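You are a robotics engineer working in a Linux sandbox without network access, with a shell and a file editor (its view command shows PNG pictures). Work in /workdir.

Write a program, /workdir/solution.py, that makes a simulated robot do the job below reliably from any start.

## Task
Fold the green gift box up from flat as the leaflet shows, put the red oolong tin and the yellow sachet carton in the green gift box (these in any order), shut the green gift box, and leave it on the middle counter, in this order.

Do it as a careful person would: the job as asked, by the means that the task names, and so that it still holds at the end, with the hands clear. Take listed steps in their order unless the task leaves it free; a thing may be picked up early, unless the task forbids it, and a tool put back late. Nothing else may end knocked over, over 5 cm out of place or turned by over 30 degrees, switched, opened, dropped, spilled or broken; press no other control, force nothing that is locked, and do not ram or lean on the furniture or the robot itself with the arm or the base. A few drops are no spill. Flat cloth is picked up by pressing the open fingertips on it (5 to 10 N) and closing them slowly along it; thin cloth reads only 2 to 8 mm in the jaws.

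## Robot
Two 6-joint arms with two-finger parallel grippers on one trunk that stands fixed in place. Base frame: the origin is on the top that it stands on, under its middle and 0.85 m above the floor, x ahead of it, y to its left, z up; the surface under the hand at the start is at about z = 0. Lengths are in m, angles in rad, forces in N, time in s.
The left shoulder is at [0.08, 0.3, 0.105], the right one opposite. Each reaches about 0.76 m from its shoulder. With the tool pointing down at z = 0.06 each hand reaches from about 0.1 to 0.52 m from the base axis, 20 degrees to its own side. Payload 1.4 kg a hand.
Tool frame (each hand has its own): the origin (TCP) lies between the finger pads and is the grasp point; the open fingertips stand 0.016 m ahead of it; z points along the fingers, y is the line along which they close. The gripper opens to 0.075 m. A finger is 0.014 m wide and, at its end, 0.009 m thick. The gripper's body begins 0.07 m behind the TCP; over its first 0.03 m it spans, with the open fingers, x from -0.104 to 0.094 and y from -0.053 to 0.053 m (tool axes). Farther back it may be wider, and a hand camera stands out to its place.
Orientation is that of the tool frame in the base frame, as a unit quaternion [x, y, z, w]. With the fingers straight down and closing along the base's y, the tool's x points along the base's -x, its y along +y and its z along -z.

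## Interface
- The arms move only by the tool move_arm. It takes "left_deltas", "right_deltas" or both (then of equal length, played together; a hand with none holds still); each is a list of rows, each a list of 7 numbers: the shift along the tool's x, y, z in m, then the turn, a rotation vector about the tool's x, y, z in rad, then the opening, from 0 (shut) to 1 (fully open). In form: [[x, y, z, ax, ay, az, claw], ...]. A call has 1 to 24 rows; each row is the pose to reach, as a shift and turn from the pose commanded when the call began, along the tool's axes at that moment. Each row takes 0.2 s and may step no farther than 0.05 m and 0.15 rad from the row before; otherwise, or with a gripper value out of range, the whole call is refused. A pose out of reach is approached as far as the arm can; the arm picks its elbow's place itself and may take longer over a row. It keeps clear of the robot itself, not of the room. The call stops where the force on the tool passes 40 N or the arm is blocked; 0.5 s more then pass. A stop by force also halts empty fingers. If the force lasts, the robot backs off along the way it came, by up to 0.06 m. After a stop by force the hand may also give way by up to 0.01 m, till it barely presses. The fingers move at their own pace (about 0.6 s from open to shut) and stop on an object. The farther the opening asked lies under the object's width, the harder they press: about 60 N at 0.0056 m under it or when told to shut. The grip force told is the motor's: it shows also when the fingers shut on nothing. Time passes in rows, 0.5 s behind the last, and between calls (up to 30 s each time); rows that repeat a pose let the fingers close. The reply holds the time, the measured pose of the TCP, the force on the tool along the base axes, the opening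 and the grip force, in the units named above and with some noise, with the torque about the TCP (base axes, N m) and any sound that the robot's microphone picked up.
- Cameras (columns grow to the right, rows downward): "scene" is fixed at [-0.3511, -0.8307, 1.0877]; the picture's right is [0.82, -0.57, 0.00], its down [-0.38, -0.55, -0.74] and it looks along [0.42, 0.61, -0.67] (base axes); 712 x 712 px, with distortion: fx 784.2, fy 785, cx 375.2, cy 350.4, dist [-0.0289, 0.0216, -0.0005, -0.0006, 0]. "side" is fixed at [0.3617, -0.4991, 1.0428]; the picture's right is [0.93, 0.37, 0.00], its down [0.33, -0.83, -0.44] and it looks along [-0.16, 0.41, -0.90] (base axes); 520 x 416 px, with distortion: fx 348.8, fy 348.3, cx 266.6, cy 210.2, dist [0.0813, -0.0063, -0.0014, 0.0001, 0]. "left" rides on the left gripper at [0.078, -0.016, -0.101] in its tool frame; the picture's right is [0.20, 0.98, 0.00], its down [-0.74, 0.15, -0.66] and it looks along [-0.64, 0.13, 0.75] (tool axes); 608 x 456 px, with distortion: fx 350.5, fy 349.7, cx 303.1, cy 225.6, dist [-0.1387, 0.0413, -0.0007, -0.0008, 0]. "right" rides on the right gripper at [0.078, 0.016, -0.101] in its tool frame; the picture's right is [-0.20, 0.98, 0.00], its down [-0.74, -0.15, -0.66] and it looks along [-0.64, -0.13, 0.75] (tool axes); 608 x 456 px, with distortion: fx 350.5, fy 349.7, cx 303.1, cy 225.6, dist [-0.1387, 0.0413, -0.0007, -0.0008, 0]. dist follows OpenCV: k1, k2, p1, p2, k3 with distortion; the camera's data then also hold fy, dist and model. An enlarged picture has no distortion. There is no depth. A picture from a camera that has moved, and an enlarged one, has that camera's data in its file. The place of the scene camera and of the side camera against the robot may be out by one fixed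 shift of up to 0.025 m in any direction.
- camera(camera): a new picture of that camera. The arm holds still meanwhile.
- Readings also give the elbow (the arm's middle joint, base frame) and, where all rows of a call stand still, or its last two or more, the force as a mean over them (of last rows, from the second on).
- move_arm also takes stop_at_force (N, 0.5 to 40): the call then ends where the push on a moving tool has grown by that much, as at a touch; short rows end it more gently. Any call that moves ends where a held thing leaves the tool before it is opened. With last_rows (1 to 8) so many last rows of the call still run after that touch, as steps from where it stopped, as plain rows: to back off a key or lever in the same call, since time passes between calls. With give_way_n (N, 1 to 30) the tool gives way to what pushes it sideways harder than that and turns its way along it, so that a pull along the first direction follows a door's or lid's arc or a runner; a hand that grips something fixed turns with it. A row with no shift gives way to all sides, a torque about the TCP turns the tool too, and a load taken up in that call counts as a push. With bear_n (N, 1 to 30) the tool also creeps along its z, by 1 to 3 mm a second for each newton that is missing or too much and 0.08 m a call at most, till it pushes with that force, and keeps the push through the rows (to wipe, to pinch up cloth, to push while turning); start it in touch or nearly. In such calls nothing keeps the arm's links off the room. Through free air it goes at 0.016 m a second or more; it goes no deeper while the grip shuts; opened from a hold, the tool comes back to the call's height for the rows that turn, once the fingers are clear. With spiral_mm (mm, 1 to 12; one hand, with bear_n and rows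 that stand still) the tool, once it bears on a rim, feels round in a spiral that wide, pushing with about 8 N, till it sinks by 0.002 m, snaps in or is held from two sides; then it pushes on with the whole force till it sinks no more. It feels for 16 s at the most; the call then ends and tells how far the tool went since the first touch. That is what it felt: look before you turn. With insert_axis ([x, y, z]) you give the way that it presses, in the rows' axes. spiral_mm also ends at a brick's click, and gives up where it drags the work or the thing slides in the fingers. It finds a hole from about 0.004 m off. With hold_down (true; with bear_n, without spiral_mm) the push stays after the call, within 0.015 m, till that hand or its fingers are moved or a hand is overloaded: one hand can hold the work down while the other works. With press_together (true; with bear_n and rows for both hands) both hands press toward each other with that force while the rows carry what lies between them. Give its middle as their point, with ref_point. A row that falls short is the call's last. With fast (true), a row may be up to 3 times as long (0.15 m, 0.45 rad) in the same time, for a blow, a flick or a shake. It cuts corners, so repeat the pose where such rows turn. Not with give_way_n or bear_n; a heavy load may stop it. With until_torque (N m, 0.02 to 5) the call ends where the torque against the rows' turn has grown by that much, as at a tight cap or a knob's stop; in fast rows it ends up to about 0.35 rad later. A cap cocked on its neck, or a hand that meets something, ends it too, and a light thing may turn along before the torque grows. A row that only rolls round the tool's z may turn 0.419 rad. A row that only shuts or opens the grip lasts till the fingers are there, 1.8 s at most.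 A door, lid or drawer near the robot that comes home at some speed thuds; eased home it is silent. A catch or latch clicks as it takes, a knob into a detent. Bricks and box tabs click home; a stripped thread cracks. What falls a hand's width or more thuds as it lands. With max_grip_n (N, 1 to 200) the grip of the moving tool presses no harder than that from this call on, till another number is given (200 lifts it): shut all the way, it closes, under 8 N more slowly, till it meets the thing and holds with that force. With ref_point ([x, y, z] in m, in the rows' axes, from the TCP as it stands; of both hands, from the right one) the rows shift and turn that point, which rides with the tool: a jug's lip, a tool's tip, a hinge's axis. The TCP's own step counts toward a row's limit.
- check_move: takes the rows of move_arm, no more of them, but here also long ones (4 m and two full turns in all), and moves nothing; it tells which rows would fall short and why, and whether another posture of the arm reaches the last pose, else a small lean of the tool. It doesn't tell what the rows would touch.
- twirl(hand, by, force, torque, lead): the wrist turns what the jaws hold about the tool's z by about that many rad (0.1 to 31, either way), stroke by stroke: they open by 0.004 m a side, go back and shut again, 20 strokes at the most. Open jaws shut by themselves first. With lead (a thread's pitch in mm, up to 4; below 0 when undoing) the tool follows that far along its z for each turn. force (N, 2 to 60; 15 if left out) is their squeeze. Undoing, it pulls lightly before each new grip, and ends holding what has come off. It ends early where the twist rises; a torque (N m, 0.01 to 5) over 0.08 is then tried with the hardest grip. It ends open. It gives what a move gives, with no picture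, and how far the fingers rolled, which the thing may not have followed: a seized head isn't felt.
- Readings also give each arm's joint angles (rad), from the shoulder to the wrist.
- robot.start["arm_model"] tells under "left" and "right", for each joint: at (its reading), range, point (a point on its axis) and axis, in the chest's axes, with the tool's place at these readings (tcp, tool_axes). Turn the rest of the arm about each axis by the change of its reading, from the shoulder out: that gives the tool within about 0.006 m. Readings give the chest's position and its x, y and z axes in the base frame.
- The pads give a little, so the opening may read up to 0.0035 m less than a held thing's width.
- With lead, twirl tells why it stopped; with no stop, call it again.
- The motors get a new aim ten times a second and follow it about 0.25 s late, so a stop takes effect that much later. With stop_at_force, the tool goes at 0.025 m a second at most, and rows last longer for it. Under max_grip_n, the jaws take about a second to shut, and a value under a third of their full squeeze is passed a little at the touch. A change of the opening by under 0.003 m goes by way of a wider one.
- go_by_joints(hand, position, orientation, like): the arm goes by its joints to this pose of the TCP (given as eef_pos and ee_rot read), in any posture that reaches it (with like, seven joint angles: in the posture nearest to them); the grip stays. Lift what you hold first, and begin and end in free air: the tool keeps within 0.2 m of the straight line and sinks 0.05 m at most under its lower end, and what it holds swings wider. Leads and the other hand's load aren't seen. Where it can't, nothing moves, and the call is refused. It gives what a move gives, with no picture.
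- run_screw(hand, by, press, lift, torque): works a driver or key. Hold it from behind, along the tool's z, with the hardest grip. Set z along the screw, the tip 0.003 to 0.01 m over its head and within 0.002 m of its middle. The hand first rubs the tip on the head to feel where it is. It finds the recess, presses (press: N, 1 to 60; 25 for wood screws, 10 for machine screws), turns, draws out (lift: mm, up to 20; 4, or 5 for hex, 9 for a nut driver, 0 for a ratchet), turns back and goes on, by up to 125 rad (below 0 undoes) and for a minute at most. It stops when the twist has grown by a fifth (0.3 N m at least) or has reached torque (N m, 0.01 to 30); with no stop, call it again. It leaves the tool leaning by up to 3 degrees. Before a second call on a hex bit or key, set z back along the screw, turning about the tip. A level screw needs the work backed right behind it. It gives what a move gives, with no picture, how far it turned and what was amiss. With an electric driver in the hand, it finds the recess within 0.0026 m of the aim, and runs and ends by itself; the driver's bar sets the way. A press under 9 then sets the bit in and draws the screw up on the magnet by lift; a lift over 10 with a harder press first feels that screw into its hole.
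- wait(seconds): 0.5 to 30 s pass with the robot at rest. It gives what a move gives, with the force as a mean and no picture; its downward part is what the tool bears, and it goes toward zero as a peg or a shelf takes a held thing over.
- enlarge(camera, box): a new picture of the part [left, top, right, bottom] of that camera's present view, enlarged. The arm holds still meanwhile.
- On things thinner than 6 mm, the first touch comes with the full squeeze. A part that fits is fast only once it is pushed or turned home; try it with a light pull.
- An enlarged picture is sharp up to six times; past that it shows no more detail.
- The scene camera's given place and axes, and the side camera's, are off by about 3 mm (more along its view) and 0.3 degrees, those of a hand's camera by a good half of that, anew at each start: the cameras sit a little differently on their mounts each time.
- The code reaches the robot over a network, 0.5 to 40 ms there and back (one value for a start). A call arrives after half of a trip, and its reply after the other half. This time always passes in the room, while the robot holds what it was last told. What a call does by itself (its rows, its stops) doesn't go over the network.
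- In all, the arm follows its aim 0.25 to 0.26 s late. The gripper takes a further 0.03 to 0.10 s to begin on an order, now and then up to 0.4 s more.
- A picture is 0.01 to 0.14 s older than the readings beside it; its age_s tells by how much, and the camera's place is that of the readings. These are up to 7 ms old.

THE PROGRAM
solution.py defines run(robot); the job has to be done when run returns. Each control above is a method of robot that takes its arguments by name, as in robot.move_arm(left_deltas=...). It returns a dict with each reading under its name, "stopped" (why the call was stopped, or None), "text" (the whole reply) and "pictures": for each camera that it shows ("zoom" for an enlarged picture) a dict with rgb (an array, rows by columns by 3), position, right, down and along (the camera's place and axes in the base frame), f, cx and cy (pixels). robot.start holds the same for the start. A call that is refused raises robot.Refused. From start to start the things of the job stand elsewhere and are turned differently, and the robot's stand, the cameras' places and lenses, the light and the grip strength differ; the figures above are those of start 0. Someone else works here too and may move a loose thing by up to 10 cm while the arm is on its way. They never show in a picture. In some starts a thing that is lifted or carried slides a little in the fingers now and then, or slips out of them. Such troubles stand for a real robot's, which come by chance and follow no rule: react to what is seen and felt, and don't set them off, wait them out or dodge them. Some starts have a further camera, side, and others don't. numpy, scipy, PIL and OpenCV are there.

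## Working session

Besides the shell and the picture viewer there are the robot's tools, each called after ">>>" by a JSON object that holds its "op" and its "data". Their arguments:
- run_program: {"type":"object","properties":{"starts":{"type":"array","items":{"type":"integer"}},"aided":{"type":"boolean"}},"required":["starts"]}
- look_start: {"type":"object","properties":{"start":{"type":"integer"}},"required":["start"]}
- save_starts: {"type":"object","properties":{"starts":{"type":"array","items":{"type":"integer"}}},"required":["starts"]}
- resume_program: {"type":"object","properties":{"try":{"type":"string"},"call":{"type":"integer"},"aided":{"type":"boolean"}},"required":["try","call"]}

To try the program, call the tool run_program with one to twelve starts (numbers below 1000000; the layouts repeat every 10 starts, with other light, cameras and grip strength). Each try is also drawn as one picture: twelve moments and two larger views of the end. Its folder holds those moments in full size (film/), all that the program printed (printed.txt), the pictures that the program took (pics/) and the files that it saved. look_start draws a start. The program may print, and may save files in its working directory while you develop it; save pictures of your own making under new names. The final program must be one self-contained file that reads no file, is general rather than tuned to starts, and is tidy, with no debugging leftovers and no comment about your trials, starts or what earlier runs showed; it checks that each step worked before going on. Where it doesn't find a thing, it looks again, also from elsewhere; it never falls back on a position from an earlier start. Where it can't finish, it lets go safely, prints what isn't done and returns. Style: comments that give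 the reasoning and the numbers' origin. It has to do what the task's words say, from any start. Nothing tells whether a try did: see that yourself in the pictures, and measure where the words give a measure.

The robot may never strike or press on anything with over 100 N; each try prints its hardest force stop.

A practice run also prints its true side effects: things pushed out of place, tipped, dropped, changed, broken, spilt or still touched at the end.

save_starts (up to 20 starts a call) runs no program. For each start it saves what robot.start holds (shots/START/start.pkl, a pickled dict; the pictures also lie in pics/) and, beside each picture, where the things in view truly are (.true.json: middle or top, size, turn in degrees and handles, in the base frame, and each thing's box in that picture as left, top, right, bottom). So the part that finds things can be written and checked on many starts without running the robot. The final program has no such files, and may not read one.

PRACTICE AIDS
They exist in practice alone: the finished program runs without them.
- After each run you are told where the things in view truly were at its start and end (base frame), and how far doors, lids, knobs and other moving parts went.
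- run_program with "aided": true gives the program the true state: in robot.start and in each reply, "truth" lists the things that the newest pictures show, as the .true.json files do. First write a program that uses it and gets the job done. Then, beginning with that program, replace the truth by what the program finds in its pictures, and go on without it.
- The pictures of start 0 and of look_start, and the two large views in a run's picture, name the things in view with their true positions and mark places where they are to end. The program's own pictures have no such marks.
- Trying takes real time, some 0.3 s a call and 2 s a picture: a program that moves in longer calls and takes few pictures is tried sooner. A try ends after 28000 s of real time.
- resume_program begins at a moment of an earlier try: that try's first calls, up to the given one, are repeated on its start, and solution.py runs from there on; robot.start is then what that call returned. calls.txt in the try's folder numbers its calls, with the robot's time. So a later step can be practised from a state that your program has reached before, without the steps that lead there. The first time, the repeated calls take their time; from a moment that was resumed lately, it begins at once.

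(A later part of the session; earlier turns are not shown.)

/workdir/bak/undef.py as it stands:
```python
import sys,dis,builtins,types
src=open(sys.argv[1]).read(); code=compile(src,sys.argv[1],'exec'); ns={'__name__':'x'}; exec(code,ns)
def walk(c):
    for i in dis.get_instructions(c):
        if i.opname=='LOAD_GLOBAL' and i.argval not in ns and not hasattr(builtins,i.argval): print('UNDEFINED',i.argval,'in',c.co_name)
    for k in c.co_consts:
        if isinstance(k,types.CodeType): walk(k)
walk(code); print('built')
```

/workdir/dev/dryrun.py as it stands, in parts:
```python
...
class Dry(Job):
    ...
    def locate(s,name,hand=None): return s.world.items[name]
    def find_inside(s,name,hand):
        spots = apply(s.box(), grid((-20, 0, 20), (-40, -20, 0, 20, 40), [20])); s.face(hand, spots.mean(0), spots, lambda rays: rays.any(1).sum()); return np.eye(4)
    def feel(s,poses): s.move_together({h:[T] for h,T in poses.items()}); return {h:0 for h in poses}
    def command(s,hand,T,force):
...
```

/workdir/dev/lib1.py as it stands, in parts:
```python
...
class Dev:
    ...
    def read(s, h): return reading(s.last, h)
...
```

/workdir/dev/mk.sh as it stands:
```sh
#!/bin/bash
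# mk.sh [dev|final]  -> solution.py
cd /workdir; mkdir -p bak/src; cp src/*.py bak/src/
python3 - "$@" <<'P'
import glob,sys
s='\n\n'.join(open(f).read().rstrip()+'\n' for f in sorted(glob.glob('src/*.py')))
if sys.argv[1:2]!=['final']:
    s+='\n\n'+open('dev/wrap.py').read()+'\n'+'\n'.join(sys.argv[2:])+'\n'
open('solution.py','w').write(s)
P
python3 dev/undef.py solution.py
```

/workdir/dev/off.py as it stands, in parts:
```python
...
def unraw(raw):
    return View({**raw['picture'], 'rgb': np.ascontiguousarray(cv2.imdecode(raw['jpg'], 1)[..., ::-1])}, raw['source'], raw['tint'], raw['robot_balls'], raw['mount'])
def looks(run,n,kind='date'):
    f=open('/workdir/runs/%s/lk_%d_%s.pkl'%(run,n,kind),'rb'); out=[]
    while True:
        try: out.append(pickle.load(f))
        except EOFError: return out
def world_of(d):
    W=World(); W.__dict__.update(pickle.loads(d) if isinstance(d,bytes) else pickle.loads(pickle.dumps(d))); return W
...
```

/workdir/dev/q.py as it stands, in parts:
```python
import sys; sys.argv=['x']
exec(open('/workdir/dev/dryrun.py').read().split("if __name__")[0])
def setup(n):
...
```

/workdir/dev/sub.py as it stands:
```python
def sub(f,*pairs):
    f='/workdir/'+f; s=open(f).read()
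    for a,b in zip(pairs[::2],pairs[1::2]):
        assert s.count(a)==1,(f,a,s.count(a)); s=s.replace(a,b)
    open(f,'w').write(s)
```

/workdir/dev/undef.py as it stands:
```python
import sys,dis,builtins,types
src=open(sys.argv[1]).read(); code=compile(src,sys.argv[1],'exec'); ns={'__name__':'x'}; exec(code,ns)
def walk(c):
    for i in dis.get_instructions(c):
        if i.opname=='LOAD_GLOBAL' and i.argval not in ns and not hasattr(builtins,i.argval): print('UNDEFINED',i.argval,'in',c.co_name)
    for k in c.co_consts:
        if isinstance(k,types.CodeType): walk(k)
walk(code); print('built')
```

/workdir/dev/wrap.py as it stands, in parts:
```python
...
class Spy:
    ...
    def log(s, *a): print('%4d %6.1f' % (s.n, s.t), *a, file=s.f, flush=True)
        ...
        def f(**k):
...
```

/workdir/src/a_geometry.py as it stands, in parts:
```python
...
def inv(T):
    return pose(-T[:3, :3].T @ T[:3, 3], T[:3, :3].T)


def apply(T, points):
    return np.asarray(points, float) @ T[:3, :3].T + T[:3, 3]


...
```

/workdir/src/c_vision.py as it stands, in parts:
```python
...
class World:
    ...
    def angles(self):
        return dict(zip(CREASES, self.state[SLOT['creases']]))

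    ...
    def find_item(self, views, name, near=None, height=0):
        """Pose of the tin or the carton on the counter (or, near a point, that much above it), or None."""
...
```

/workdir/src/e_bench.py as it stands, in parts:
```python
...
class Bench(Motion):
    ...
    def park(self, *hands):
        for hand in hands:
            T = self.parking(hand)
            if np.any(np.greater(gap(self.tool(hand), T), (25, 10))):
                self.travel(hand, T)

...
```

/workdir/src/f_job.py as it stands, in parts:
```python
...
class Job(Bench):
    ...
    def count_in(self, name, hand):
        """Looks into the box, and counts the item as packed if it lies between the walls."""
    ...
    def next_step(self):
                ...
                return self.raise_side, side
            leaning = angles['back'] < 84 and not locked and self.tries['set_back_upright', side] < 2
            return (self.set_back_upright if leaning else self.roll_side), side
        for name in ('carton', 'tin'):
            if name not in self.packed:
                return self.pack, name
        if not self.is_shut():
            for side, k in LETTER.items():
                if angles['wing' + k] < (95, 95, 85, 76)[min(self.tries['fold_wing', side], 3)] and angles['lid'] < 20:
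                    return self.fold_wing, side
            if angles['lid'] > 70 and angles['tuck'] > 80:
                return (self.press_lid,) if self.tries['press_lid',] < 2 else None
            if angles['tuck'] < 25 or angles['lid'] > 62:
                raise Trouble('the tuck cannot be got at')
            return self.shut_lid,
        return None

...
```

```bash
cd /workdir; python3 - <<'P'
exec(open('dev/sub.py').read())
sub('src/f_job.py',
"""                if angles['wing' + k] < (95, 95, 85, 76)[min(self.tries['fold_wing', side], 3)] and angles['lid'] < 20:
""","""                # Only wings that lean inward stop the tuck from being folded so far that it loses its spring.
                if angles['wing' + k] < (95 if self.tries['fold_wing', side] < 3 else 76) and angles['lid'] < 20:
""")
sub('dev/dryrun.py',"""    def find_inside(s,name,hand):""","""    def count_in(s,name,hand):""","return np.eye(4)\n    def feel","s.packed.append(name); s.park(hand); return True\n    def feel")
P
cat dev/off.py; cat dev/q.py
```

```text
# offline helpers for the new program
import sys,glob,pickle,json,time,os
for _f in sorted(glob.glob('/workdir/src/*.py')): exec(compile(open(_f).read(),_f,'exec'))
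np.set_printoptions(precision=1,suppress=True,linewidth=200)
TRUE={'front wall':'front','back wall':'back','lid':'lid','tuck flap':'tuck'}
for _s,_k in (('left','L'),('right','R')): TRUE.update({_s+' '+a:b+_k for a,b in (('front ear','front ear'),('back ear','back ear'),('lid wing','wing'),('outer wall','outer'),('wall top','top'),('inner wall','inner'))})
def from_truth(th):
    b=th['green gift box']; return np.array([b['centre'][0]*1e3,b['centre'][1]*1e3,b['yaw']+90]),{v:th['green gift box '+k]['now'] for k,v in TRUE.items() if 'green gift box '+k in th}
def rd(r,h): return pose(np.array(r[h+'_eef_pos'])*1e3,Rotation.from_quat(r[h+'_ee_rot']).as_matrix())
def shot(s):
    r=pickle.load(open('/workdir/shots/%d/start.pkl'%s,'rb')); th={}
    for f in sorted(glob.glob('/workdir/shots/%d/pics/*.true.json'%s)):
        j=json.load(open(f)); j=j if isinstance(j,list) else j.get('things',j)
        for t in j: th[t['name']]=t
    return r,th
def unraw(raw):
    return View({**raw['picture'], 'rgb': np.ascontiguousarray(cv2.imdecode(raw['jpg'], 1)[..., ::-1])}, raw['source'], raw['tint'], raw['robot_balls'], raw['mount'])
def looks(run,n,kind='date'):
    f=open('/workdir/runs/%s/lk_%d_%s.pkl'%(run,n,kind),'rb'); out=[]
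    while True:
        try: out.append(pickle.load(f))
        except EOFError: return out
def world_of(d):
    W=World(); W.__dict__.update(pickle.loads(d) if isinstance(d,bytes) else pickle.loads(pickle.dumps(d))); return W
def short(n): return n.replace('front ear', 'fe').replace('back ear', 'be').replace('outer', 'o').replace('inner', 'i').replace('wing', 'w').replace('top', 't').replace('front', 'F').replace('back', 'B')
def wrong(W,L,lim=5):
    b,a=from_truth(L['truth']); e=W.angles
    for k in 'LR':
        if 'top'+k in a and 'inner'+k in a: a['inner'+k]+=a.pop('top'+k); e['inner'+k]+=e['top'+k]
    return {short(n):(round(e[n]),round(a[n])) for n in a if abs(e[n]-a[n])>lim}
def paint(W,v):
    im=(255*(v.rgb/255)**.6).astype(np.uint8).copy(); im[v.hidden>.5]=im[v.hidden>.5]*[.7,.7,1]
    poses=fold(W.angles,W.box); fr=stacked(poses)
    for p in v.pixels(carry(fr[RIM_PANEL],RIM_POINT)):
        if abs(p).max()<3000: cv2.circle(im,tuple(map(int,p)),1,(255,0,255),-1)
    i,L,n=W.edges(v,poses)
    for p in v.pixels(carry(fr[i],L)): cv2.circle(im,tuple(map(int,p)),2,(255,0,0),-1)
    return im
def sheet(ims,cols=3,w=600,out='/tmp/m.png'):
    ims=[cv2.resize(i,(w,int(w*i.shape[0]/i.shape[1])),interpolation=cv2.INTER_AREA) for i in ims]; h=max(i.shape[0] for i in ims)
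    S=np.zeros((h*-(-len(ims)//cols),w*min(cols,len(ims)),3),np.uint8)
    for j,i in enumerate(ims): S[j//cols*h:j//cols*h+i.shape[0],j%cols*w:j%cols*w+w]=i if i.ndim==3 else i[...,None]
    cv2.imwrite(out,S[...,::-1])
import sys; sys.argv=['x']
exec(open('/workdir/dev/dryrun.py').read().split("if __name__")[0])
def setup(n):
    r,th=shot(n); f=Fake(r); j=Dry(f); f.job=j; j.rec=[]; j.worst={}; j.pics=0; W=j.world
    b,_=from_truth(th); W.expect(flat(*b))
    L=([v for k,v in th.items() if 'leaflet' in k]+[dict(centre=[.5,.14])])[0]; W.leaflet=(L['centre'][0]*1e3-96.5,L['centre'][1]*1e3-210,L['centre'][1]*1e3+210)
    for k,nm in (('tin','red oolong tin'),('carton','yellow sachet carton')): W.items[k]=pose(np.array(th[nm]['centre'])*1e3,turn(Z,th[nm]['yaw']))
    return j
def rob(j,hand,T,op):
    q,m=j.posture(hand,T); own=balls(hand,q,op); near, foot = own[:, :IN_HAND + 3], FOOT[hand]
    parts=np.array([from_rod(near, foot - 100 * Z, foot - 31 * Z) - 62,from_rod(near, own[:, IN_HAND + 13, None], own[:, IN_HAND + 8, None]) - 45,norm(near - 26 * Z, axis=-1) - 50, from_rod(near, *POST) - 19,norm(near - [-17, foot[1], -2], axis=-1) - 138])[:,0]- RADII[:IN_HAND + 3] - SHY
    i,b=np.unravel_index(parts.argmin(),parts.shape); return '%s/%d=%.0f'%(['col','upper','postfoot','post','housing'][i],b-IN_FINGERS,parts.min())
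def put(j,h,T,op=0):
    q,m=j.posture(h,T); r=q-offsets(h,j.world.calibration(h),q); R=forward(h,r); j.robot.T[h]=R; j.robot.r[h+'_gripper_width']=op/1e3; j.reply=j.robot.rep(); a=j.arms[h]; a.sent=R; a.meant=T; a.opening=op
def score(j,h,T,op=0,skip=()):
    q,m=j.posture(h,T); g=j.gaps(h,q,op)
    v={k:(x[:,IN_FINGERS:].min() if k in NAMES or k=='counter' else x.min()) for k,x in g.items() if k not in skip}
    k=min(v,key=v.get); return v[k],k,np.degrees(m)
def fromck(path,n):
    j=setup(n); c=pickle.load(open(path,'rb')); j.world.__dict__.update(c['world']); return j
def name(i): return 'finger' if i<IN_FINGERS else 'palm%d'%(i-IN_FINGERS) if i<IN_HAND else ['knuckle','j5','wrist','f1','f2','f3','f4','f5','elbow'][min(i-IN_HAND,8)]
def pair(j,TL,TR,op=0):
    out=[]
    for read in (0,1):
        P=[]
        for h,T in (('left',TL),('right',TR)):
            q=j.posture(h,T)[0]; c=j.world.calibration(h)
            P.append(balls(h,q-offsets(h,c,q),op)[0] if read else apply(footing(h,c),balls(h,q,op)[0]))
        D=norm(P[0][:,None]-P[1][None],axis=2)-RADII[:,None]-RADII; a,b=np.unravel_index(D.argmin(),D.shape); out.append('%s-%s %.0f'%(name(a),name(b),D.min()))
    return out
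def replay(run,n,cls=None):
    s=int(run.split('start')[1]); j=setup(s%10); c=pickle.load(open('/workdir/runs/%s/ck_%d.pkl'%(run,n),'rb')); j.world.__dict__.update(c['world']); j.__dict__.update(c['job'])
    for h in HANDS:
        j.arms[h].__dict__.update(c['arms'][h]); q=j.posture(h,j.arms[h].meant)[0]; j.robot.T[h]=j.arms[h].sent=forward(h,q-offsets(h,j.world.calibration(h),q)); j.robot.r[h+'_gripper_width']=j.arms[h].opening/1e3
    j.reply=j.robot.rep()
    r0=Motion.route
    def route(s,hand,q0,q1,opening,**k):
        c0=time.process_time(); ch=r0(s,hand,q0,q1,opening,**k); cpu=time.process_time()-c0; p=np.vstack([[q0]]+[c[0] for c in ch])
        g=s.gaps(hand,p,opening); m=np.array([v.min(1)+SURE.get(k,0) for k,v in g.items()]); r=m.min(0); i=r.argmin()
        print(' route',hand[0],len(ch),'legs len %.0f/%.0f'%(norm(np.diff(p,axis=0)*LEVER,axis=1).sum(),norm((q1-q0)*LEVER)),'cpu%.1f'%cpu,'min %.0f %s at %d/%d'%(r[i],list(g)[m[:,i].argmin()],i,len(r)-1),[int(x.min()) for x in np.array_split(r,min(10,len(r)))])
        return ch
    j.route=lambda *a,**k: route(j,*a,**k)
    return j
```

```bash
cd /workdir; cat > /tmp/fp.py <<'P'
exec(open('/workdir/dev/off.py').read())
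for s in range(120,130):
    run='087_start%d'%s; log=open(f'/workdir/runs/{run}/log.txt').read().split('\n')
    n1=[int(l.split()[0]) for l in log if '====== pack carton' in l][0]; n2=[int(l.split()[0]) for l in log if '====== pack tin' in l][0]
    ups=sorted(int(f.split('lk_')[1].split('_')[0]) for f in glob.glob(f'/workdir/runs/{run}/lk_*_date.pkl'))
    out=[]
    for n,name,h in [(max(u for u in ups if u<n1),'carton',3),([u for u in ups if u>n1][0],'carton',3),(max(u for u in ups if u<n2),'tin',20),(max(u for u in ups if u<n2),'carton',3)]:
        L=looks(run,n)[-1]; W=world_of(L['after']); vs=[unraw(r) for r in L['views']]
        T=W.find_item(vs,name,apply(W.box,[0,0,h+17]),h)
        out.append((name,None if T is None else apply(inv(W.box),T[:3,3])[:2].round().tolist()))
    print(s,out)
P
python3 /tmp/fp.py; dev/mk.sh dev; python3 dev/dryrun.py 0 8 2>&1 | tail -12 | cut -c1-220
```

```text
120 [('carton', None), ('carton', None), ('tin', None), ('carton', [9.0, 2.0])]
121 [('carton', None), ('carton', None), ('tin', None), ('carton', [12.0, 15.0])]
122 [('carton', None), ('carton', None), ('tin', None), ('carton', [15.0, 5.0])]
123 [('carton', None), ('carton', None), ('tin', None), ('carton', [16.0, 4.0])]
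124 [('carton', None), ('carton', None), ('tin', None), ('carton', [11.0, 6.0])]
125 [('carton', None), ('carton', None), ('tin', None), ('carton', [13.0, 1.0])]
126 [('carton', None), ('carton', None), ('tin', None), ('carton', [12.0, 5.0])]
127 [('carton', None), ('carton', None), ('tin', None), ('carton', [12.0, 2.0])]
128 [('carton', None), ('carton', None), ('tin', None), ('carton', [10.0, 11.0])]
129 [('carton', None), ('carton', None), ('tin', None), ('carton', [12.0, 5.0])]
built
8 break_top 1 | 51s 22c 14p cpu4.7 [220, -35, 0] Tr:robot=8 Wl:other_arm=7 Wr:front=7 Wr:lid=7 
8 fold_ear 1 back | 32s 13c 11p cpu3.7 [220, -35, 0] Tr:box=4 Tr:other_arm=2 Wl:innerL=-0 Wl:wingL=6 Wr:front=7 Wr:lid=7 
8 raise_side 1 | 27s 11c 6p cpu1.9 [220, -35, 0] Tl:box=-4 Wl:tuck=7 Wl:wingL=-5 
8 roll_side 1 | 22s 11c 6p cpu1.4 [220, -35, 0] Tl:box=1 Wl:innerL=-11 Wl:other_arm=-9 Wl:other_hand=1 Wl:tuck=-9 
8 break_top -1 | 51s 23c 14p cpu5.5 [220, 35, 0] Wl:front=7 Wl:lid=7 Wr:other_arm=7 
8 fold_ear -1 back | 32s 13c 11p cpu5.2 [220, 35, 0] Tl:box=3 Tl:other_arm=7 Wl:front=7 Wl:lid=7 Wr:innerR=-0 Wr:wingR=6 
8 raise_side -1 | 29s 12c 6p cpu1.7 [220, 35, 0] Tr:box=-4 Wr:tuck=7 Wr:wingR=-5 
8 roll_side -1 | 30s 13c 6p cpu3.0 [220, 35, 0] Tr:box=1 Wr:innerR=-11 Wr:tuck=-9 
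8 pack carton | 29s 12c 5p cpu3.8 [220, 35, 0] Wr:carton=-5 
8 pack tin | 27s 12c 5p cpu3.5 [220, 35, 0] Wl:tin=-5 
8 fold_wing 1 | 40s 16c 11p cpu2.4 [220, -20, 0] Wl:wingL=-4 
8 total 1199 s 512 calls 303 pics
```

```bash
cd /workdir; dev/mk.sh dev "MAX_TROUBLES=6; MAX_TIME=1700; NOSIDE=True"; mkdir -p bak/src_088; cp src/*.py bak/src_088/
```

```text
built
```

>>> {"op": "run_program", "data": {"starts": [130,131,132,133,134,135,136,137,138,139], "aided": true}}

```text
start 130: the program ran to its end; ended at 1031 s after 569 calls; force stops 0; side effects: none; picture: runs/089_start130/film.png
truly, at the start (base frame, m): green gift box middle [0.097, 0.134, 0.002], turned -96.0 degrees; red oolong tin middle [0.303, 0.415, 0.009], turned 27.0 degrees; green gift box inside top [0.101, 0.134, 0.003], turned -96.0 degrees; yellow sachet carton middle [0.279, -0.076, 0.009], turned -88.0 degrees; middle counter top [0.23, 0.12, 0.0], turned -90.0 degrees; gift box leaflet middle [0.501, 0.184, 0.133], turned -90.0 degrees; green gift box left lid wing middle [0.268, 0.211, 0.002], turned to 0.0 degrees (shut 90.0, open 0.0); green gift box tuck flap middle [0.335, 0.11, 0.002], turned to -0.0 degrees (shut 90.0, open 0.0); green gift box left back ear middle [0.187, 0.228, 0.002], turned to 0.0 degrees (shut 90.0, open 0.0); green gift box lid middle [0.258, 0.118, 0.002], turned to -0.0 degrees (shut 90.0, open 0.0); green gift box back wall middle [0.179, 0.126, 0.002], turned to -0.0 degrees (shut 90.0, open 0.0); green gift box left inner wall middle [0.115, 0.314, 0.002], turned to -0.0 degrees (shut 90.0, open 0.0); green gift box left wall top middle [0.112, 0.281, 0.002], turned to -0.0 degrees (shut 90.0, open 0.0); green gift box left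 outer wall middle [0.108, 0.247, 0.002], turned to -0.0 degrees (shut 90.0, open 0.0); green gift box right lid wing middle [0.249, 0.024, 0.002], turned to 0.0 degrees (shut 90.0, open 0.0); white cutlery holder middle [0.444, -0.588, 0.317], turned -88.0 degrees
truly, at the end (base frame, m): green gift box middle [0.256, -0.026, 0.002], turned -109.0 degrees; red oolong tin middle [0.266, -0.029, 0.029], turned -109.0 degrees; green gift box inside top [0.26, -0.028, 0.003], turned -109.0 degrees; yellow sachet carton middle [0.267, -0.022, 0.012], turned -109.0 degrees; middle counter top [0.23, 0.12, 0.0], turned -90.0 degrees; gift box leaflet middle [0.501, 0.184, 0.133], turned -90.0 degrees; green gift box right back ear middle [0.258, -0.111, 0.03], turned to 89.5 degrees (shut 90.0, open 0.0); green gift box right wall top middle [0.231, -0.102, 0.063], turned to 80.3 degrees (shut 90.0, open 0.0); green gift box right outer wall middle [0.23, -0.106, 0.032], turned to 89.6 degrees (shut 90.0, open 0.0); green gift box left wall top middle [0.282, 0.049, 0.063], turned to 83.6 degrees (shut 90.0, open 0.0); green gift box left front ear middle [0.253, 0.059, 0.032], turned to 89.4 degrees (shut 90.0, open 0.0); green gift box right inner wall middle [0.232, -0.099, 0.034], turned to 98.9 degrees (shut 90.0, open 0.0); green gift box left outer wall middle [0.283, 0.053, 0.032], turned to 89.6 degrees (shut 90.0, open 0.0); green gift box right lid wing middle [0.236, -0.091, 0.038], turned to 101.6 degrees (shut 90.0, open 0.0); green gift box left inner wall middle [0.281, 0.046, 0.034], turned to 95.7 degrees (shut 90.0, open 0.0); green gift box left back ear middle [0.309, 0.04, 0.03], turned to 89.5 degrees (shut 90.0, open 0.0)
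truly, parts that move: green gift box left lid wing turns from 90 (shut) to 0 (open) degrees: 0 at the start, -1 to 172 on the way, 102.6 at the end; green gift box tuck flap turns from 90 (shut) to 0 (open) degrees: -0 at the start, -0 to 115.4 on the way, 88.1 at the end; green gift box left back ear turns from 90 (shut) to 0 (open) degrees: 0 at the start, -29 to 145.3 on the way, 89.5 at the end; green gift box lid turns from 90 (shut) to 0 (open) degrees: -0 at the start, -1.6 to 91.4 on the way, 91.4 at the end; green gift box back wall turns from 90 (shut) to 0 (open) degrees: -0 at the start, -0.1 to 148.7 on the way, 91.3 at the end; green gift box left inner wall turns from 90 (shut) to 0 (open) degrees: -0 at the start, -7.5 to 110.7 on the way, 95.7 at the end; green gift box left wall top turns from 90 (shut) to 0 (open) degrees: -0 at the start, -0 to 99.4 on the way, 83.6 at the end; green gift box left outer wall turns from 90 (shut) to 0 (open) degrees: -0 at the start, -0 to 90.3 on the way, 89.6 at the end
26 steps; last fold_w-1@508 shut_lid@538 None@568 missing 0 cpu 113 MB 222

start 131: the program ran to its end; ended at 1015 s after 553 calls; force stops 0; side effects: none; picture: runs/089_start131/film.png
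truly, at the start (base frame, m): green gift box middle [0.147, 0.045, 0.002], turned -122.0 degrees; red oolong tin middle [0.187, 0.395, 0.009], turned -172.0 degrees; green gift box inside top [0.15, 0.043, 0.003], turned -122.0 degrees; yellow sachet carton middle [0.318, -0.242, 0.009], turned 147.0 degrees; middle counter top [0.23, 0.02, 0.0], turned -90.0 degrees; green gift box tuck flap middle [0.349, -0.082, 0.002], turned to -0.0 degrees (shut 90.0, open 0.0); green gift box right lid wing middle [0.234, -0.121, 0.002], turned to 0.0 degrees (shut 90.0, open 0.0); green gift box left inner wall middle [0.243, 0.198, 0.002], turned to -0.0 degrees (shut 90.0, open 0.0); green gift box lid middle [0.285, -0.042, 0.002], turned to -0.0 degrees (shut 90.0, open 0.0); green gift box left wall top middle [0.226, 0.17, 0.002], turned to -0.0 degrees (shut 90.0, open 0.0); green gift box left front ear middle [0.133, 0.175, 0.002], turned to -0.0 degrees (shut 90.0, open 0.0); green gift box left outer wall middle [0.208, 0.141, 0.002], turned to -0.0 degrees (shut 90.0, open 0.0); green gift box right back ear middle [0.161, -0.085, 0.002], turned to 0.0 degrees (shut 90.0, open 0.0); green gift box left lid wing middle [0.335, 0.038, 0.002], turned to 0.0 degrees (shut 90.0, open 0.0); green gift box back wall middle [0.217, 0.001, 0.002], turned to -0.0 degrees (shut 90.0, open 0.0); green gift box left back ear middle [0.27, 0.089, 0.002], turned to 0.0 degrees (shut 90.0, open 0.0)
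truly, at the end (base frame, m): green gift box middle [0.249, -0.023, 0.002], turned -108.0 degrees; red oolong tin middle [0.257, -0.031, 0.029], turned 71.0 degrees; green gift box inside top [0.253, -0.024, 0.003], turned -108.0 degrees; yellow sachet carton middle [0.262, -0.017, 0.012], turned -108.0 degrees; middle counter top [0.23, 0.02, 0.0], turned -90.0 degrees; green gift box right back ear middle [0.252, -0.108, 0.03], turned to 89.5 degrees (shut 90.0, open 0.0); green gift box right wall top middle [0.225, -0.099, 0.063], turned to 82.5 degrees (shut 90.0, open 0.0); green gift box right outer wall middle [0.224, -0.102, 0.032], turned to 89.6 degrees (shut 90.0, open 0.0); green gift box right inner wall middle [0.226, -0.096, 0.034], turned to 96.8 degrees (shut 90.0, open 0.0); green gift box left wall top middle [0.274, 0.054, 0.063], turned to 84.1 degrees (shut 90.0, open 0.0); green gift box right lid wing middle [0.23, -0.087, 0.038], turned to 101.8 degrees (shut 90.0, open 0.0); green gift box left front ear middle [0.246, 0.063, 0.031], turned to 89.4 degrees (shut 90.0, open 0.0); green gift box left outer wall middle [0.275, 0.057, 0.032], turned to 89.6 degrees (shut 90.0, open 0.0); green gift box left inner wall middle [0.273, 0.05, 0.034], turned to 95.1 degrees (shut 90.0, open 0.0); green gift box left back ear middle [0.301, 0.045, 0.03], turned to 89.5 degrees (shut 90.0, open 0.0); green gift box left lid wing middle [0.271, 0.041, 0.038], turned to 101.4 degrees (shut 90.0, open 0.0)
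truly, parts that move: green gift box tuck flap turns from 90 (shut) to 0 (open) degrees: -0 at the start, -0 to 115.4 on the way, 88.2 at the end; green gift box right lid wing turns from 90 (shut) to 0 (open) degrees: 0 at the start, -1.4 to 172 on the way, 101.8 at the end; green gift box left inner wall turns from 90 (shut) to 0 (open) degrees: -0 at the start, -8.3 to 109.6 on the way, 95.1 at the end; green gift box lid turns from 90 (shut) to 0 (open) degrees: -0 at the start, -2 to 91.4 on the way, 91.4 at the end; green gift box left wall top turns from 90 (shut) to 0 (open) degrees: -0 at the start, -0 to 98.7 on the way, 84.1 at the end; green gift box left front ear turns from 90 (shut) to 0 (open) degrees: -0 at the start, -10.9 to 138.7 on the way, 89.4 at the end; green gift box left outer wall turns from 90 (shut) to 0 (open) degrees: -0 at the start, -0.2 to 89.9 on the way, 89.6 at the end; green gift box right back ear turns from 90 (shut) to 0 (open) degrees: 0 at the start, -26.9 to 140.7 on the way, 89.5 at the end
25 steps; last fold_w-1@495 shut_lid@525 None@552 missing 0 cpu 117 MB 224

start 132: the program ran to its end; ended at 978 s after 549 calls; force stops 0; side effects: none; picture: runs/089_start132/film.png
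truly, at the start (base frame, m): green gift box middle [0.115, 0.104, 0.002], turned -89.0 degrees; red oolong tin middle [0.262, 0.338, 0.009], turned 163.0 degrees; green gift box inside top [0.119, 0.104, 0.003], turned -89.0 degrees; yellow sachet carton middle [0.218, -0.121, 0.009], turned -13.0 degrees; middle counter top [0.23, 0.02, 0.0], turned -90.0 degrees; green gift box left lid wing middle [0.276, 0.201, 0.002], turned to 0.0 degrees (shut 90.0, open 0.0); gift box leaflet middle [0.498, 0.1, 0.133], turned -90.0 degrees; green gift box tuck flap middle [0.354, 0.108, 0.002], turned to -0.0 degrees (shut 90.0, open 0.0); green gift box left back ear middle [0.194, 0.208, 0.002], turned to 0.0 degrees (shut 90.0, open 0.0); green gift box lid middle [0.278, 0.107, 0.002], turned to -0.0 degrees (shut 90.0, open 0.0); green gift box back wall middle [0.198, 0.105, 0.002], turned to -0.0 degrees (shut 90.0, open 0.0); green gift box left inner wall middle [0.112, 0.284, 0.002], turned to -0.0 degrees (shut 90.0, open 0.0); green gift box left wall top middle [0.113, 0.251, 0.002], turned to -0.0 degrees (shut 90.0, open 0.0); green gift box left outer wall middle [0.113, 0.218, 0.002], turned to -0.0 degrees (shut 90.0, open 0.0); green gift box right lid wing middle [0.28, 0.013, 0.002], turned to 0.0 degrees (shut 90.0, open 0.0); green gift box right inner wall middle [0.119, -0.077, 0.002], turned to -0.0 degrees (shut 90.0, open 0.0)
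truly, at the end (base frame, m): green gift box middle [0.256, -0.023, 0.002], turned -108.0 degrees; red oolong tin middle [0.264, -0.027, 0.029], turned 73.0 degrees; green gift box inside top [0.26, -0.025, 0.003], turned -108.0 degrees; yellow sachet carton middle [0.266, -0.022, 0.012], turned 71.0 degrees; middle counter top [0.23, 0.02, 0.0], turned -90.0 degrees; green gift box right back ear middle [0.258, -0.108, 0.03], turned to 89.5 degrees (shut 90.0, open 0.0); green gift box right wall top middle [0.231, -0.1, 0.063], turned to 89.5 degrees (shut 90.0, open 0.0); green gift box left wall top middle [0.281, 0.053, 0.063], turned to 86.7 degrees (shut 90.0, open 0.0); green gift box right outer wall middle [0.23, -0.103, 0.032], turned to 89.5 degrees (shut 90.0, open 0.0); green gift box left front ear middle [0.253, 0.062, 0.031], turned to 89.4 degrees (shut 90.0, open 0.0); green gift box left outer wall middle [0.282, 0.056, 0.032], turned to 89.5 degrees (shut 90.0, open 0.0); green gift box right inner wall middle [0.232, -0.096, 0.033], turned to 89.9 degrees (shut 90.0, open 0.0); green gift box right lid wing middle [0.236, -0.088, 0.038], turned to 101.7 degrees (shut 90.0, open 0.0); green gift box left inner wall middle [0.28, 0.049, 0.033], turned to 92.6 degrees (shut 90.0, open 0.0); gift box leaflet middle [0.498, 0.1, 0.133], turned -90.0 degrees; green gift box left back ear middle [0.308, 0.044, 0.03], turned to 89.5 degrees (shut 90.0, open 0.0)
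truly, parts that move: green gift box left lid wing turns from 90 (shut) to 0 (open) degrees: 0 at the start, -0.8 to 172 on the way, 101.1 at the end; green gift box tuck flap turns from 90 (shut) to 0 (open) degrees: -0 at the start, -0 to 114.2 on the way, 88.2 at the end; green gift box left back ear turns from 90 (shut) to 0 (open) degrees: 0 at the start, -33.8 to 145.1 on the way, 89.5 at the end; green gift box lid turns from 90 (shut) to 0 (open) degrees: -0 at the start, -2.1 to 91.4 on the way, 91.4 at the end; green gift box back wall turns from 90 (shut) to 0 (open) degrees: -0 at the start, -0 to 149.9 on the way, 91.3 at the end; green gift box left inner wall turns from 90 (shut) to 0 (open) degrees: -0 at the start, -7 to 111 on the way, 92.6 at the end; green gift box left wall top turns from 90 (shut) to 0 (open) degrees: -0 at the start, -0 to 99.3 on the way, 86.7 at the end; green gift box left outer wall turns from 90 (shut) to 0 (open) degrees: -0 at the start, -0 to 90.3 on the way, 89.5 at the end
25 steps; last fold_w-1@493 shut_lid@523 None@548 missing 0 cpu 114 MB 223

start 133: the program ran to its end; ended at 1008 s after 542 calls; force stops 0; side effects: none; picture: runs/089_start133/film.png
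truly, at the start (base frame, m): green gift box middle [0.133, 0.041, 0.002], turned -84.0 degrees; red oolong tin middle [0.328, 0.323, 0.009], turned -174.0 degrees; green gift box inside top [0.137, 0.041, 0.003], turned -84.0 degrees; yellow sachet carton middle [0.315, -0.208, 0.009], turned -25.0 degrees; middle counter top [0.23, 0.02, 0.0], turned -90.0 degrees; gift box leaflet middle [0.498, 0.119, 0.133], turned -90.0 degrees; green gift box left lid wing middle [0.284, 0.152, 0.002], turned to 0.0 degrees (shut 90.0, open 0.0); green gift box tuck flap middle [0.371, 0.067, 0.002], turned to -0.0 degrees (shut 90.0, open 0.0); green gift box left back ear middle [0.202, 0.152, 0.002], turned to 0.0 degrees (shut 90.0, open 0.0); green gift box lid middle [0.294, 0.059, 0.002], turned to -0.0 degrees (shut 90.0, open 0.0); green gift box right lid wing middle [0.305, -0.035, 0.002], turned to 0.0 degrees (shut 90.0, open 0.0); green gift box right inner wall middle [0.153, -0.139, 0.002], turned to -0.0 degrees (shut 90.0, open 0.0); green gift box left inner wall middle [0.113, 0.221, 0.002], turned to -0.0 degrees (shut 90.0, open 0.0); green gift box right back ear middle [0.224, -0.052, 0.002], turned to 0.0 degrees (shut 90.0, open 0.0); green gift box left wall top middle [0.117, 0.188, 0.002], turned to -0.0 degrees (shut 90.0, open 0.0); green gift box back wall middle [0.215, 0.05, 0.002], turned to -0.0 degrees (shut 90.0, open 0.0)
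truly, at the end (base frame, m): green gift box middle [0.25, -0.026, 0.002], turned -108.0 degrees; red oolong tin middle [0.257, -0.032, 0.029], turned 70.0 degrees; yellow sachet carton middle [0.261, -0.026, 0.012], turned 71.0 degrees; middle counter top [0.23, 0.02, 0.0], turned -90.0 degrees; green gift box right back ear middle [0.252, -0.111, 0.03], turned to 89.5 degrees (shut 90.0, open 0.0); green gift box right wall top middle [0.225, -0.102, 0.063], turned to 84.9 degrees (shut 90.0, open 0.0); green gift box right outer wall middle [0.224, -0.106, 0.032], turned to 89.6 degrees (shut 90.0, open 0.0); gift box leaflet middle [0.498, 0.119, 0.133], turned -90.0 degrees; green gift box left wall top middle [0.275, 0.05, 0.063], turned to 83.0 degrees (shut 90.0, open 0.0); green gift box right inner wall middle [0.226, -0.099, 0.033], turned to 94.4 degrees (shut 90.0, open 0.0); green gift box left front ear middle [0.247, 0.059, 0.031], turned to 89.4 degrees (shut 90.0, open 0.0); green gift box left outer wall middle [0.276, 0.053, 0.032], turned to 89.6 degrees (shut 90.0, open 0.0); green gift box right lid wing middle [0.23, -0.091, 0.038], turned to 101.5 degrees (shut 90.0, open 0.0); green gift box left inner wall middle [0.274, 0.046, 0.034], turned to 96.3 degrees (shut 90.0, open 0.0); green gift box left back ear middle [0.302, 0.041, 0.03], turned to 89.5 degrees (shut 90.0, open 0.0); green gift box left lid wing middle [0.273, 0.039, 0.038], turned to 98.3 degrees (shut 90.0, open 0.0)
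truly, parts that move: green gift box left lid wing turns from 90 (shut) to 0 (open) degrees: 0 at the start, -0.7 to 172 on the way, 98.3 at the end; green gift box tuck flap turns from 90 (shut) to 0 (open) degrees: -0 at the start, -0 to 113.4 on the way, 88.2 at the end; green gift box left back ear turns from 90 (shut) to 0 (open) degrees: 0 at the start, -29.4 to 145.1 on the way, 89.5 at the end; green gift box lid turns from 90 (shut) to 0 (open) degrees: -0 at the start, -2.3 to 91.4 on the way, 91.4 at the end; green gift box right lid wing turns from 90 (shut) to 0 (open) degrees: 0 at the start, -0.9 to 172 on the way, 101.5 at the end; green gift box right inner wall turns from 90 (shut) to 0 (open) degrees: -0 at the start, -7 to 110.1 on the way, 94.4 at the end; green gift box left inner wall turns from 90 (shut) to 0 (open) degrees: -0 at the start, -7.6 to 110.3 on the way, 96.3 at the end; green gift box right back ear turns from 90 (shut) to 0 (open) degrees: 0 at the start, -29.4 to 137.2 on the way, 89.5 at the end
25 steps; last fold_w-1@489 shut_lid@517 None@541 missing 0 cpu 110 MB 224

start 134: the program ran to its end; ended at 1174 s after 649 calls; force stops 0; side effects: none; picture: runs/089_start134/film.png
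truly, at the start (base frame, m): green gift box middle [0.108, 0.108, 0.002], turned -92.0 degrees; red oolong tin middle [0.233, 0.341, 0.009], turned 123.0 degrees; green gift box inside top [0.112, 0.108, 0.003], turned -92.0 degrees; yellow sachet carton middle [0.248, -0.098, 0.009], turned -125.0 degrees; middle counter top [0.23, 0.02, 0.0], turned -90.0 degrees; gift box leaflet middle [0.502, 0.128, 0.133], turned -90.0 degrees; green gift box left lid wing middle [0.273, 0.197, 0.002], turned to 0.0 degrees (shut 90.0, open 0.0); green gift box tuck flap middle [0.347, 0.101, 0.002], turned to -0.0 degrees (shut 90.0, open 0.0); green gift box left back ear middle [0.191, 0.208, 0.002], turned to 0.0 degrees (shut 90.0, open 0.0); green gift box lid middle [0.27, 0.103, 0.002], turned to -0.0 degrees (shut 90.0, open 0.0); green gift box back wall middle [0.19, 0.105, 0.002], turned to -0.0 degrees (shut 90.0, open 0.0); green gift box left inner wall middle [0.113, 0.289, 0.002], turned to -0.0 degrees (shut 90.0, open 0.0); green gift box left wall top middle [0.112, 0.256, 0.002], turned to -0.0 degrees (shut 90.0, open 0.0); green gift box left outer wall middle [0.111, 0.222, 0.002], turned to -0.0 degrees (shut 90.0, open 0.0); green gift box right lid wing middle [0.267, 0.009, 0.002], turned to 0.0 degrees (shut 90.0, open 0.0); green gift box right back ear middle [0.185, 0.003, 0.002], turned to 0.0 degrees (shut 90.0, open 0.0)
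truly, at the end (base frame, m): green gift box middle [0.254, -0.016, 0.002], turned -108.0 degrees; red oolong tin middle [0.261, -0.022, 0.029], turned 73.0 degrees; yellow sachet carton middle [0.264, -0.016, 0.012], turned -108.0 degrees; green gift box right back ear middle [0.256, -0.101, 0.03], turned to 89.5 degrees (shut 90.0, open 0.0); green gift box right wall top middle [0.23, -0.092, 0.063], turned to 82.0 degrees (shut 90.0, open 0.0); green gift box left wall top middle [0.278, 0.06, 0.063], turned to 83.8 degrees (shut 90.0, open 0.0); green gift box left front ear middle [0.25, 0.069, 0.031], turned to 89.4 degrees (shut 90.0, open 0.0); green gift box left outer wall middle [0.279, 0.064, 0.032], turned to 89.6 degrees (shut 90.0, open 0.0); green gift box right outer wall middle [0.229, -0.096, 0.032], turned to 89.6 degrees (shut 90.0, open 0.0); green gift box right inner wall middle [0.231, -0.089, 0.034], turned to 97.3 degrees (shut 90.0, open 0.0); green gift box left inner wall middle [0.277, 0.057, 0.034], turned to 95.4 degrees (shut 90.0, open 0.0); green gift box right lid wing middle [0.235, -0.081, 0.038], turned to 101.9 degrees (shut 90.0, open 0.0); green gift box left back ear middle [0.305, 0.052, 0.03], turned to 89.5 degrees (shut 90.0, open 0.0); green gift box left lid wing middle [0.276, 0.048, 0.038], turned to 101.0 degrees (shut 90.0, open 0.0); gift box leaflet middle [0.49, 0.071, 0.133], turned -86.0 degrees; green gift box back wall middle [0.302, -0.032, 0.032], turned to 91.3 degrees (shut 90.0, open 0.0)
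truly, parts that move: green gift box left lid wing turns from 90 (shut) to 0 (open) degrees: 0 at the start, -0.6 to 172 on the way, 101 at the end; green gift box tuck flap turns from 90 (shut) to 0 (open) degrees: -0 at the start, -0.6 to 115.5 on the way, 88.2 at the end; green gift box left back ear turns from 90 (shut) to 0 (open) degrees: 0 at the start, -27.8 to 142.2 on the way, 89.5 at the end; green gift box lid turns from 90 (shut) to 0 (open) degrees: -0 at the start, -2.1 to 91.4 on the way, 91.4 at the end; green gift box back wall turns from 90 (shut) to 0 (open) degrees: -0 at the start, -0.1 to 148.3 on the way, 91.3 at the end; green gift box left inner wall turns from 90 (shut) to 0 (open) degrees: -0 at the start, -7.1 to 109.1 on the way, 95.4 at the end; green gift box left wall top turns from 90 (shut) to 0 (open) degrees: -0 at the start, -0 to 99.4 on the way, 83.8 at the end; green gift box left outer wall turns from 90 (shut) to 0 (open) degrees: -0 at the start, -0.6 to 90.1 on the way, 89.6 at the end
31 steps; last fold_w-1@586 shut_lid@616 None@647 missing 0 cpu 126 MB 225

start 135: the program ran to its end; ended at 807 s after 459 calls; force stops 0; side effects: none; picture: runs/089_start135/film.png
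truly, at the start (base frame, m): green gift box middle [0.139, 0.029, 0.002], turned -93.0 degrees; red oolong tin middle [0.27, 0.369, 0.009], turned 16.0 degrees; green gift box inside top [0.143, 0.029, 0.003], turned -93.0 degrees; yellow sachet carton middle [0.25, -0.222, 0.009], turned -67.0 degrees; middle counter top [0.23, 0.02, 0.0], turned -90.0 degrees; gift box leaflet middle [0.502, 0.092, 0.133], turned -90.0 degrees; green gift box left lid wing middle [0.307, 0.114, 0.002], turned to 0.0 degrees (shut 90.0, open 0.0); green gift box left back ear middle [0.225, 0.127, 0.002], turned to 0.0 degrees (shut 90.0, open 0.0); green gift box right lid wing middle [0.296, -0.074, 0.002], turned to 0.0 degrees (shut 90.0, open 0.0); green gift box left inner wall middle [0.149, 0.21, 0.002], turned to -0.0 degrees (shut 90.0, open 0.0); green gift box left wall top middle [0.147, 0.177, 0.002], turned to -0.0 degrees (shut 90.0, open 0.0); green gift box tuck flap middle [0.377, 0.016, 0.002], turned to -0.0 degrees (shut 90.0, open 0.0); green gift box right back ear middle [0.213, -0.078, 0.002], turned to 0.0 degrees (shut 90.0, open 0.0); green gift box lid middle [0.301, 0.02, 0.002], turned to -0.0 degrees (shut 90.0, open 0.0); green gift box left outer wall middle [0.145, 0.143, 0.002], turned to -0.0 degrees (shut 90.0, open 0.0); green gift box right inner wall middle [0.128, -0.151, 0.002], turned to -0.0 degrees (shut 90.0, open 0.0)
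truly, at the end (base frame, m): green gift box middle [0.247, -0.043, 0.002], turned -90.0 degrees; red oolong tin middle [0.27, 0.369, 0.009], turned 16.0 degrees; green gift box inside top [0.251, -0.043, 0.003], turned -90.0 degrees; yellow sachet carton middle [0.261, -0.405, 0.009], turned 0.0 degrees; middle counter top [0.23, 0.02, 0.0], turned -90.0 degrees; green gift box right inner wall middle [0.247, -0.223, 0.003], turned to 0.3 degrees (shut 90.0, open 0.0); green gift box right lid wing middle [0.322, -0.137, 0.11], turned to 1.0 degrees (shut 90.0, open 0.0); green gift box right back ear middle [0.305, -0.145, 0.03], turned to -0.8 degrees (shut 90.0, open 0.0); green gift box right wall top middle [0.247, -0.19, 0.002], turned to 0.6 degrees (shut 90.0, open 0.0); green gift box right outer wall middle [0.247, -0.157, 0.002], turned to 0.6 degrees (shut 90.0, open 0.0); green gift box left wall top middle [0.246, 0.08, 0.052], turned to 38.0 degrees (shut 90.0, open 0.0); green gift box right front ear middle [0.189, -0.145, 0.03], turned to -7.3 degrees (shut 90.0, open 0.0); green gift box left lid wing middle [0.322, 0.052, 0.11], turned to 1.1 degrees (shut 90.0, open 0.0); green gift box left outer wall middle [0.246, 0.06, 0.025], turned to 50.5 degrees (shut 90.0, open 0.0); green gift box left inner wall middle [0.246, 0.051, 0.065], turned to 73.7 degrees (shut 90.0, open 0.0); green gift box lid middle [0.322, -0.042, 0.11], turned to 0.7 degrees (shut 90.0, open 0.0)
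truly, parts that move: green gift box left lid wing turns from 90 (shut) to 0 (open) degrees: 0 at the start, 0 to 5 on the way, 1.1 at the end; green gift box left back ear turns from 90 (shut) to 0 (open) degrees: 0 at the start, -1.9 to 149 on the way, 83.6 at the end; green gift box right lid wing turns from 90 (shut) to 0 (open) degrees: 0 at the start, -0.5 to 2.6 on the way, 1 at the end; green gift box left inner wall turns from 90 (shut) to 0 (open) degrees: -0 at the start, -6.9 to 122.9 on the way, 73.7 at the end; green gift box left wall top turns from 90 (shut) to 0 (open) degrees: -0 at the start, -0 to 72.4 on the way, 38 at the end; green gift box tuck flap turns from 90 (shut) to 0 (open) degrees: -0 at the start, -0 to 90.3 on the way, 50.2 at the end; green gift box right back ear turns from 90 (shut) to 0 (open) degrees: 0 at the start, -7.9 to 2.1 on the way, -0.8 at the end; green gift box lid turns from 90 (shut) to 0 (open) degrees: -0 at the start, -0.4 to 11.6 on the way, 0.7 at the end
Giving up: there is no way on from the step roll_side
25 steps; last roll_side1@420 roll_side1@436 roll_side1@452 missing 4 cpu 90 MB 225

start 136: the program ran to its end; ended at 1048 s after 571 calls; force stops 0; side effects: none; picture: runs/089_start136/film.png
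truly, at the start (base frame, m): green gift box middle [0.122, 0.132, 0.002], turned -77.0 degrees; red oolong tin middle [0.328, 0.458, 0.009], turned 105.0 degrees; green gift box inside top [0.126, 0.133, 0.003], turned -77.0 degrees; yellow sachet carton middle [0.387, -0.088, 0.009], turned 106.0 degrees; middle counter top [0.23, 0.12, 0.0], turned -90.0 degrees; green gift box left inner wall middle [0.082, 0.309, 0.002], turned to -0.0 degrees (shut 90.0, open 0.0); green gift box left lid wing middle [0.259, 0.26, 0.002], turned to 0.0 degrees (shut 90.0, open 0.0); green gift box left wall top middle [0.089, 0.277, 0.002], turned to -0.0 degrees (shut 90.0, open 0.0); green gift box left back ear middle [0.178, 0.25, 0.002], turned to 0.0 degrees (shut 90.0, open 0.0); green gift box left outer wall middle [0.097, 0.244, 0.002], turned to -0.0 degrees (shut 90.0, open 0.0); white cutlery holder middle [0.444, -0.588, 0.317], turned -88.0 degrees; green gift box right inner wall middle [0.162, -0.044, 0.002], turned to -0.0 degrees (shut 90.0, open 0.0); green gift box left front ear middle [0.021, 0.215, 0.002], turned to -0.0 degrees (shut 90.0, open 0.0); folded tissue middle [0.117, -0.522, 0.001]; green gift box lid middle [0.28, 0.168, 0.002], turned to -0.0 degrees (shut 90.0, open 0.0); green gift box tuck flap middle [0.355, 0.185, 0.002], turned to -0.0 degrees (shut 90.0, open 0.0)
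truly, at the end (base frame, m): green gift box middle [0.247, -0.019, 0.002], turned -108.0 degrees; red oolong tin middle [0.257, -0.025, 0.029], turned 74.0 degrees; green gift box inside top [0.251, -0.02, 0.003], turned -108.0 degrees; yellow sachet carton middle [0.259, -0.016, 0.012], turned -106.0 degrees; middle counter top [0.23, 0.12, 0.0], turned -90.0 degrees; gift box leaflet middle [0.497, 0.217, 0.133], turned -92.0 degrees; green gift box right back ear middle [0.25, -0.104, 0.03], turned to 89.5 degrees (shut 90.0, open 0.0); green gift box right wall top middle [0.223, -0.095, 0.063], turned to 84.8 degrees (shut 90.0, open 0.0); green gift box left wall top middle [0.272, 0.057, 0.063], turned to 84.2 degrees (shut 90.0, open 0.0); green gift box left front ear middle [0.244, 0.066, 0.031], turned to 89.4 degrees (shut 90.0, open 0.0); green gift box right outer wall middle [0.222, -0.098, 0.032], turned to 89.6 degrees (shut 90.0, open 0.0); green gift box left outer wall middle [0.273, 0.061, 0.032], turned to 89.6 degrees (shut 90.0, open 0.0); green gift box right inner wall middle [0.224, -0.092, 0.033], turned to 94.5 degrees (shut 90.0, open 0.0); green gift box left inner wall middle [0.271, 0.054, 0.034], turned to 95.1 degrees (shut 90.0, open 0.0); green gift box right lid wing middle [0.228, -0.083, 0.038], turned to 102.0 degrees (shut 90.0, open 0.0); green gift box left back ear middle [0.299, 0.049, 0.03], turned to 89.5 degrees (shut 90.0, open 0.0)
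truly, parts that move: green gift box left inner wall turns from 90 (shut) to 0 (open) degrees: -0 at the start, -7.4 to 109.7 on the way, 95.1 at the end; green gift box left lid wing turns from 90 (shut) to 0 (open) degrees: 0 at the start, -0.7 to 172 on the way, 100.7 at the end; green gift box left wall top turns from 90 (shut) to 0 (open) degrees: -0 at the start, -0 to 98.7 on the way, 84.2 at the end; green gift box left back ear turns from 90 (shut) to 0 (open) degrees: 0 at the start, -28.2 to 143.1 on the way, 89.5 at the end; green gift box left outer wall turns from 90 (shut) to 0 (open) degrees: -0 at the start, -0.1 to 89.9 on the way, 89.6 at the end; green gift box right inner wall turns from 90 (shut) to 0 (open) degrees: -0 at the start, -7.7 to 111.4 on the way, 94.5 at the end; green gift box left front ear turns from 90 (shut) to 0 (open) degrees: -0 at the start, -13.1 to 135.1 on the way, 89.4 at the end; green gift box lid turns from 90 (shut) to 0 (open) degrees: -0 at the start, -1.6 to 91.4 on the way, 91.4 at the end
Starting afresh after shut_lid: the box is not as it was
27 steps; last ! shut_lid@550 None@570 missing 0 cpu 121 MB 226

start 137: the program ran to its end; ended at 366 s after 246 calls; force stops 0; side effects: none; picture: runs/089_start137/film.png
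truly, at the start (base frame, m): green gift box middle [0.096, 0.127, 0.002], turned -88.0 degrees; red oolong tin middle [0.297, 0.433, 0.009], turned -178.0 degrees; green gift box inside top [0.1, 0.127, 0.003], turned -88.0 degrees; yellow sachet carton middle [0.194, -0.14, 0.009], turned -164.0 degrees; middle counter top [0.23, 0.12, 0.0], turned -90.0 degrees; green gift box left inner wall middle [0.089, 0.308, 0.002], turned to -0.0 degrees (shut 90.0, open 0.0); green gift box left wall top middle [0.09, 0.275, 0.002], turned to -0.0 degrees (shut 90.0, open 0.0); green gift box left back ear middle [0.172, 0.233, 0.002], turned to 0.0 degrees (shut 90.0, open 0.0); green gift box left lid wing middle [0.255, 0.228, 0.002], turned to 0.0 degrees (shut 90.0, open 0.0); green gift box left outer wall middle [0.091, 0.241, 0.002], turned to -0.0 degrees (shut 90.0, open 0.0); white cutlery holder middle [0.444, -0.588, 0.317], turned -88.0 degrees; green gift box left front ear middle [0.011, 0.226, 0.002], turned to -0.0 degrees (shut 90.0, open 0.0); folded tissue middle [0.117, -0.522, 0.001]; green gift box right lid wing middle [0.263, 0.04, 0.002], turned to 0.0 degrees (shut 90.0, open 0.0); green gift box right inner wall middle [0.104, -0.054, 0.002], turned to -0.0 degrees (shut 90.0, open 0.0); green gift box right back ear middle [0.181, 0.028, 0.002], turned to 0.0 degrees (shut 90.0, open 0.0)
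truly, at the end (base frame, m): green gift box middle [0.096, 0.127, 0.002], turned -88.0 degrees; red oolong tin middle [0.297, 0.433, 0.009], turned -178.0 degrees; green gift box inside top [0.1, 0.127, 0.003], turned -88.0 degrees; yellow sachet carton middle [0.194, -0.14, 0.009], turned -164.0 degrees; middle counter top [0.23, 0.12, 0.0], turned -90.0 degrees; green gift box right inner wall middle [0.104, -0.054, 0.002], turned to -0.0 degrees (shut 90.0, open 0.0); green gift box left back ear middle [0.172, 0.233, 0.002], turned to 0.0 degrees (shut 90.0, open 0.0); green gift box left lid wing middle [0.255, 0.228, 0.002], turned to 0.0 degrees (shut 90.0, open 0.0); green gift box right wall top middle [0.103, -0.021, 0.002], turned to -0.0 degrees (shut 90.0, open 0.0); green gift box left wall top middle [0.09, 0.275, 0.002], turned to -0.0 degrees (shut 90.0, open 0.0); green gift box left inner wall middle [0.089, 0.308, 0.002], turned to -0.0 degrees (shut 90.0, open 0.0); green gift box left outer wall middle [0.091, 0.241, 0.002], turned to -0.0 degrees (shut 90.0, open 0.0); green gift box right outer wall middle [0.101, 0.013, 0.002], turned to -0.0 degrees (shut 90.0, open 0.0); green gift box right back ear middle [0.181, 0.028, 0.002], turned to 0.0 degrees (shut 90.0, open 0.0); green gift box lid middle [0.259, 0.134, 0.002], turned to -0.0 degrees (shut 90.0, open 0.0); green gift box back wall middle [0.178, 0.131, 0.002], turned to -0.0 degrees (shut 90.0, open 0.0)
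truly, parts that move: green gift box left inner wall turns from 90 (shut) to 0 (open) degrees: -0 at the start, -0 to -0 on the way, -0 at the end; green gift box left wall top turns from 90 (shut) to 0 (open) degrees: -0 at the start, -0 to -0 on the way, -0 at the end; green gift box left back ear turns from 90 (shut) to 0 (open) degrees: 0 at the start, 0 to 0 on the way, 0 at the end; green gift box left lid wing turns from 90 (shut) to 0 (open) degrees: 0 at the start, 0 to 0 on the way, 0 at the end; green gift box left outer wall turns from 90 (shut) to 0 (open) degrees: -0 at the start, -0 to -0 on the way, -0 at the end; green gift box left front ear turns from 90 (shut) to 0 (open) degrees: -0 at the start, -0 to -0 on the way, -0 at the end; green gift box right lid wing turns from 90 (shut) to 0 (open) degrees: 0 at the start, 0 to 0 on the way, 0 at the end; green gift box right inner wall turns from 90 (shut) to 0 (open) degrees: -0 at the start, -0 to -0 on the way, -0 at the end
Starting afresh after set_aside: the carton does not keep still
Starting afresh after set_aside: the carton does not keep still
Starting afresh after set_aside: the carton does not keep still
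Starting afresh after set_aside: the carton does not keep still
Starting afresh after set_aside: the carton does not keep still
Starting afresh after set_aside: the carton does not keep still
Starting afresh after set_aside: the carton does not keep still
halt too many troubles
14 steps; last ! set_asidecarton@227 ! missing 4 cpu 72 MB 225

start 138: the program ran to its end; ended at 1334 s after 709 calls; force stops 0; side effects: gift sachets is still touched; picture: runs/089_start138/film.png
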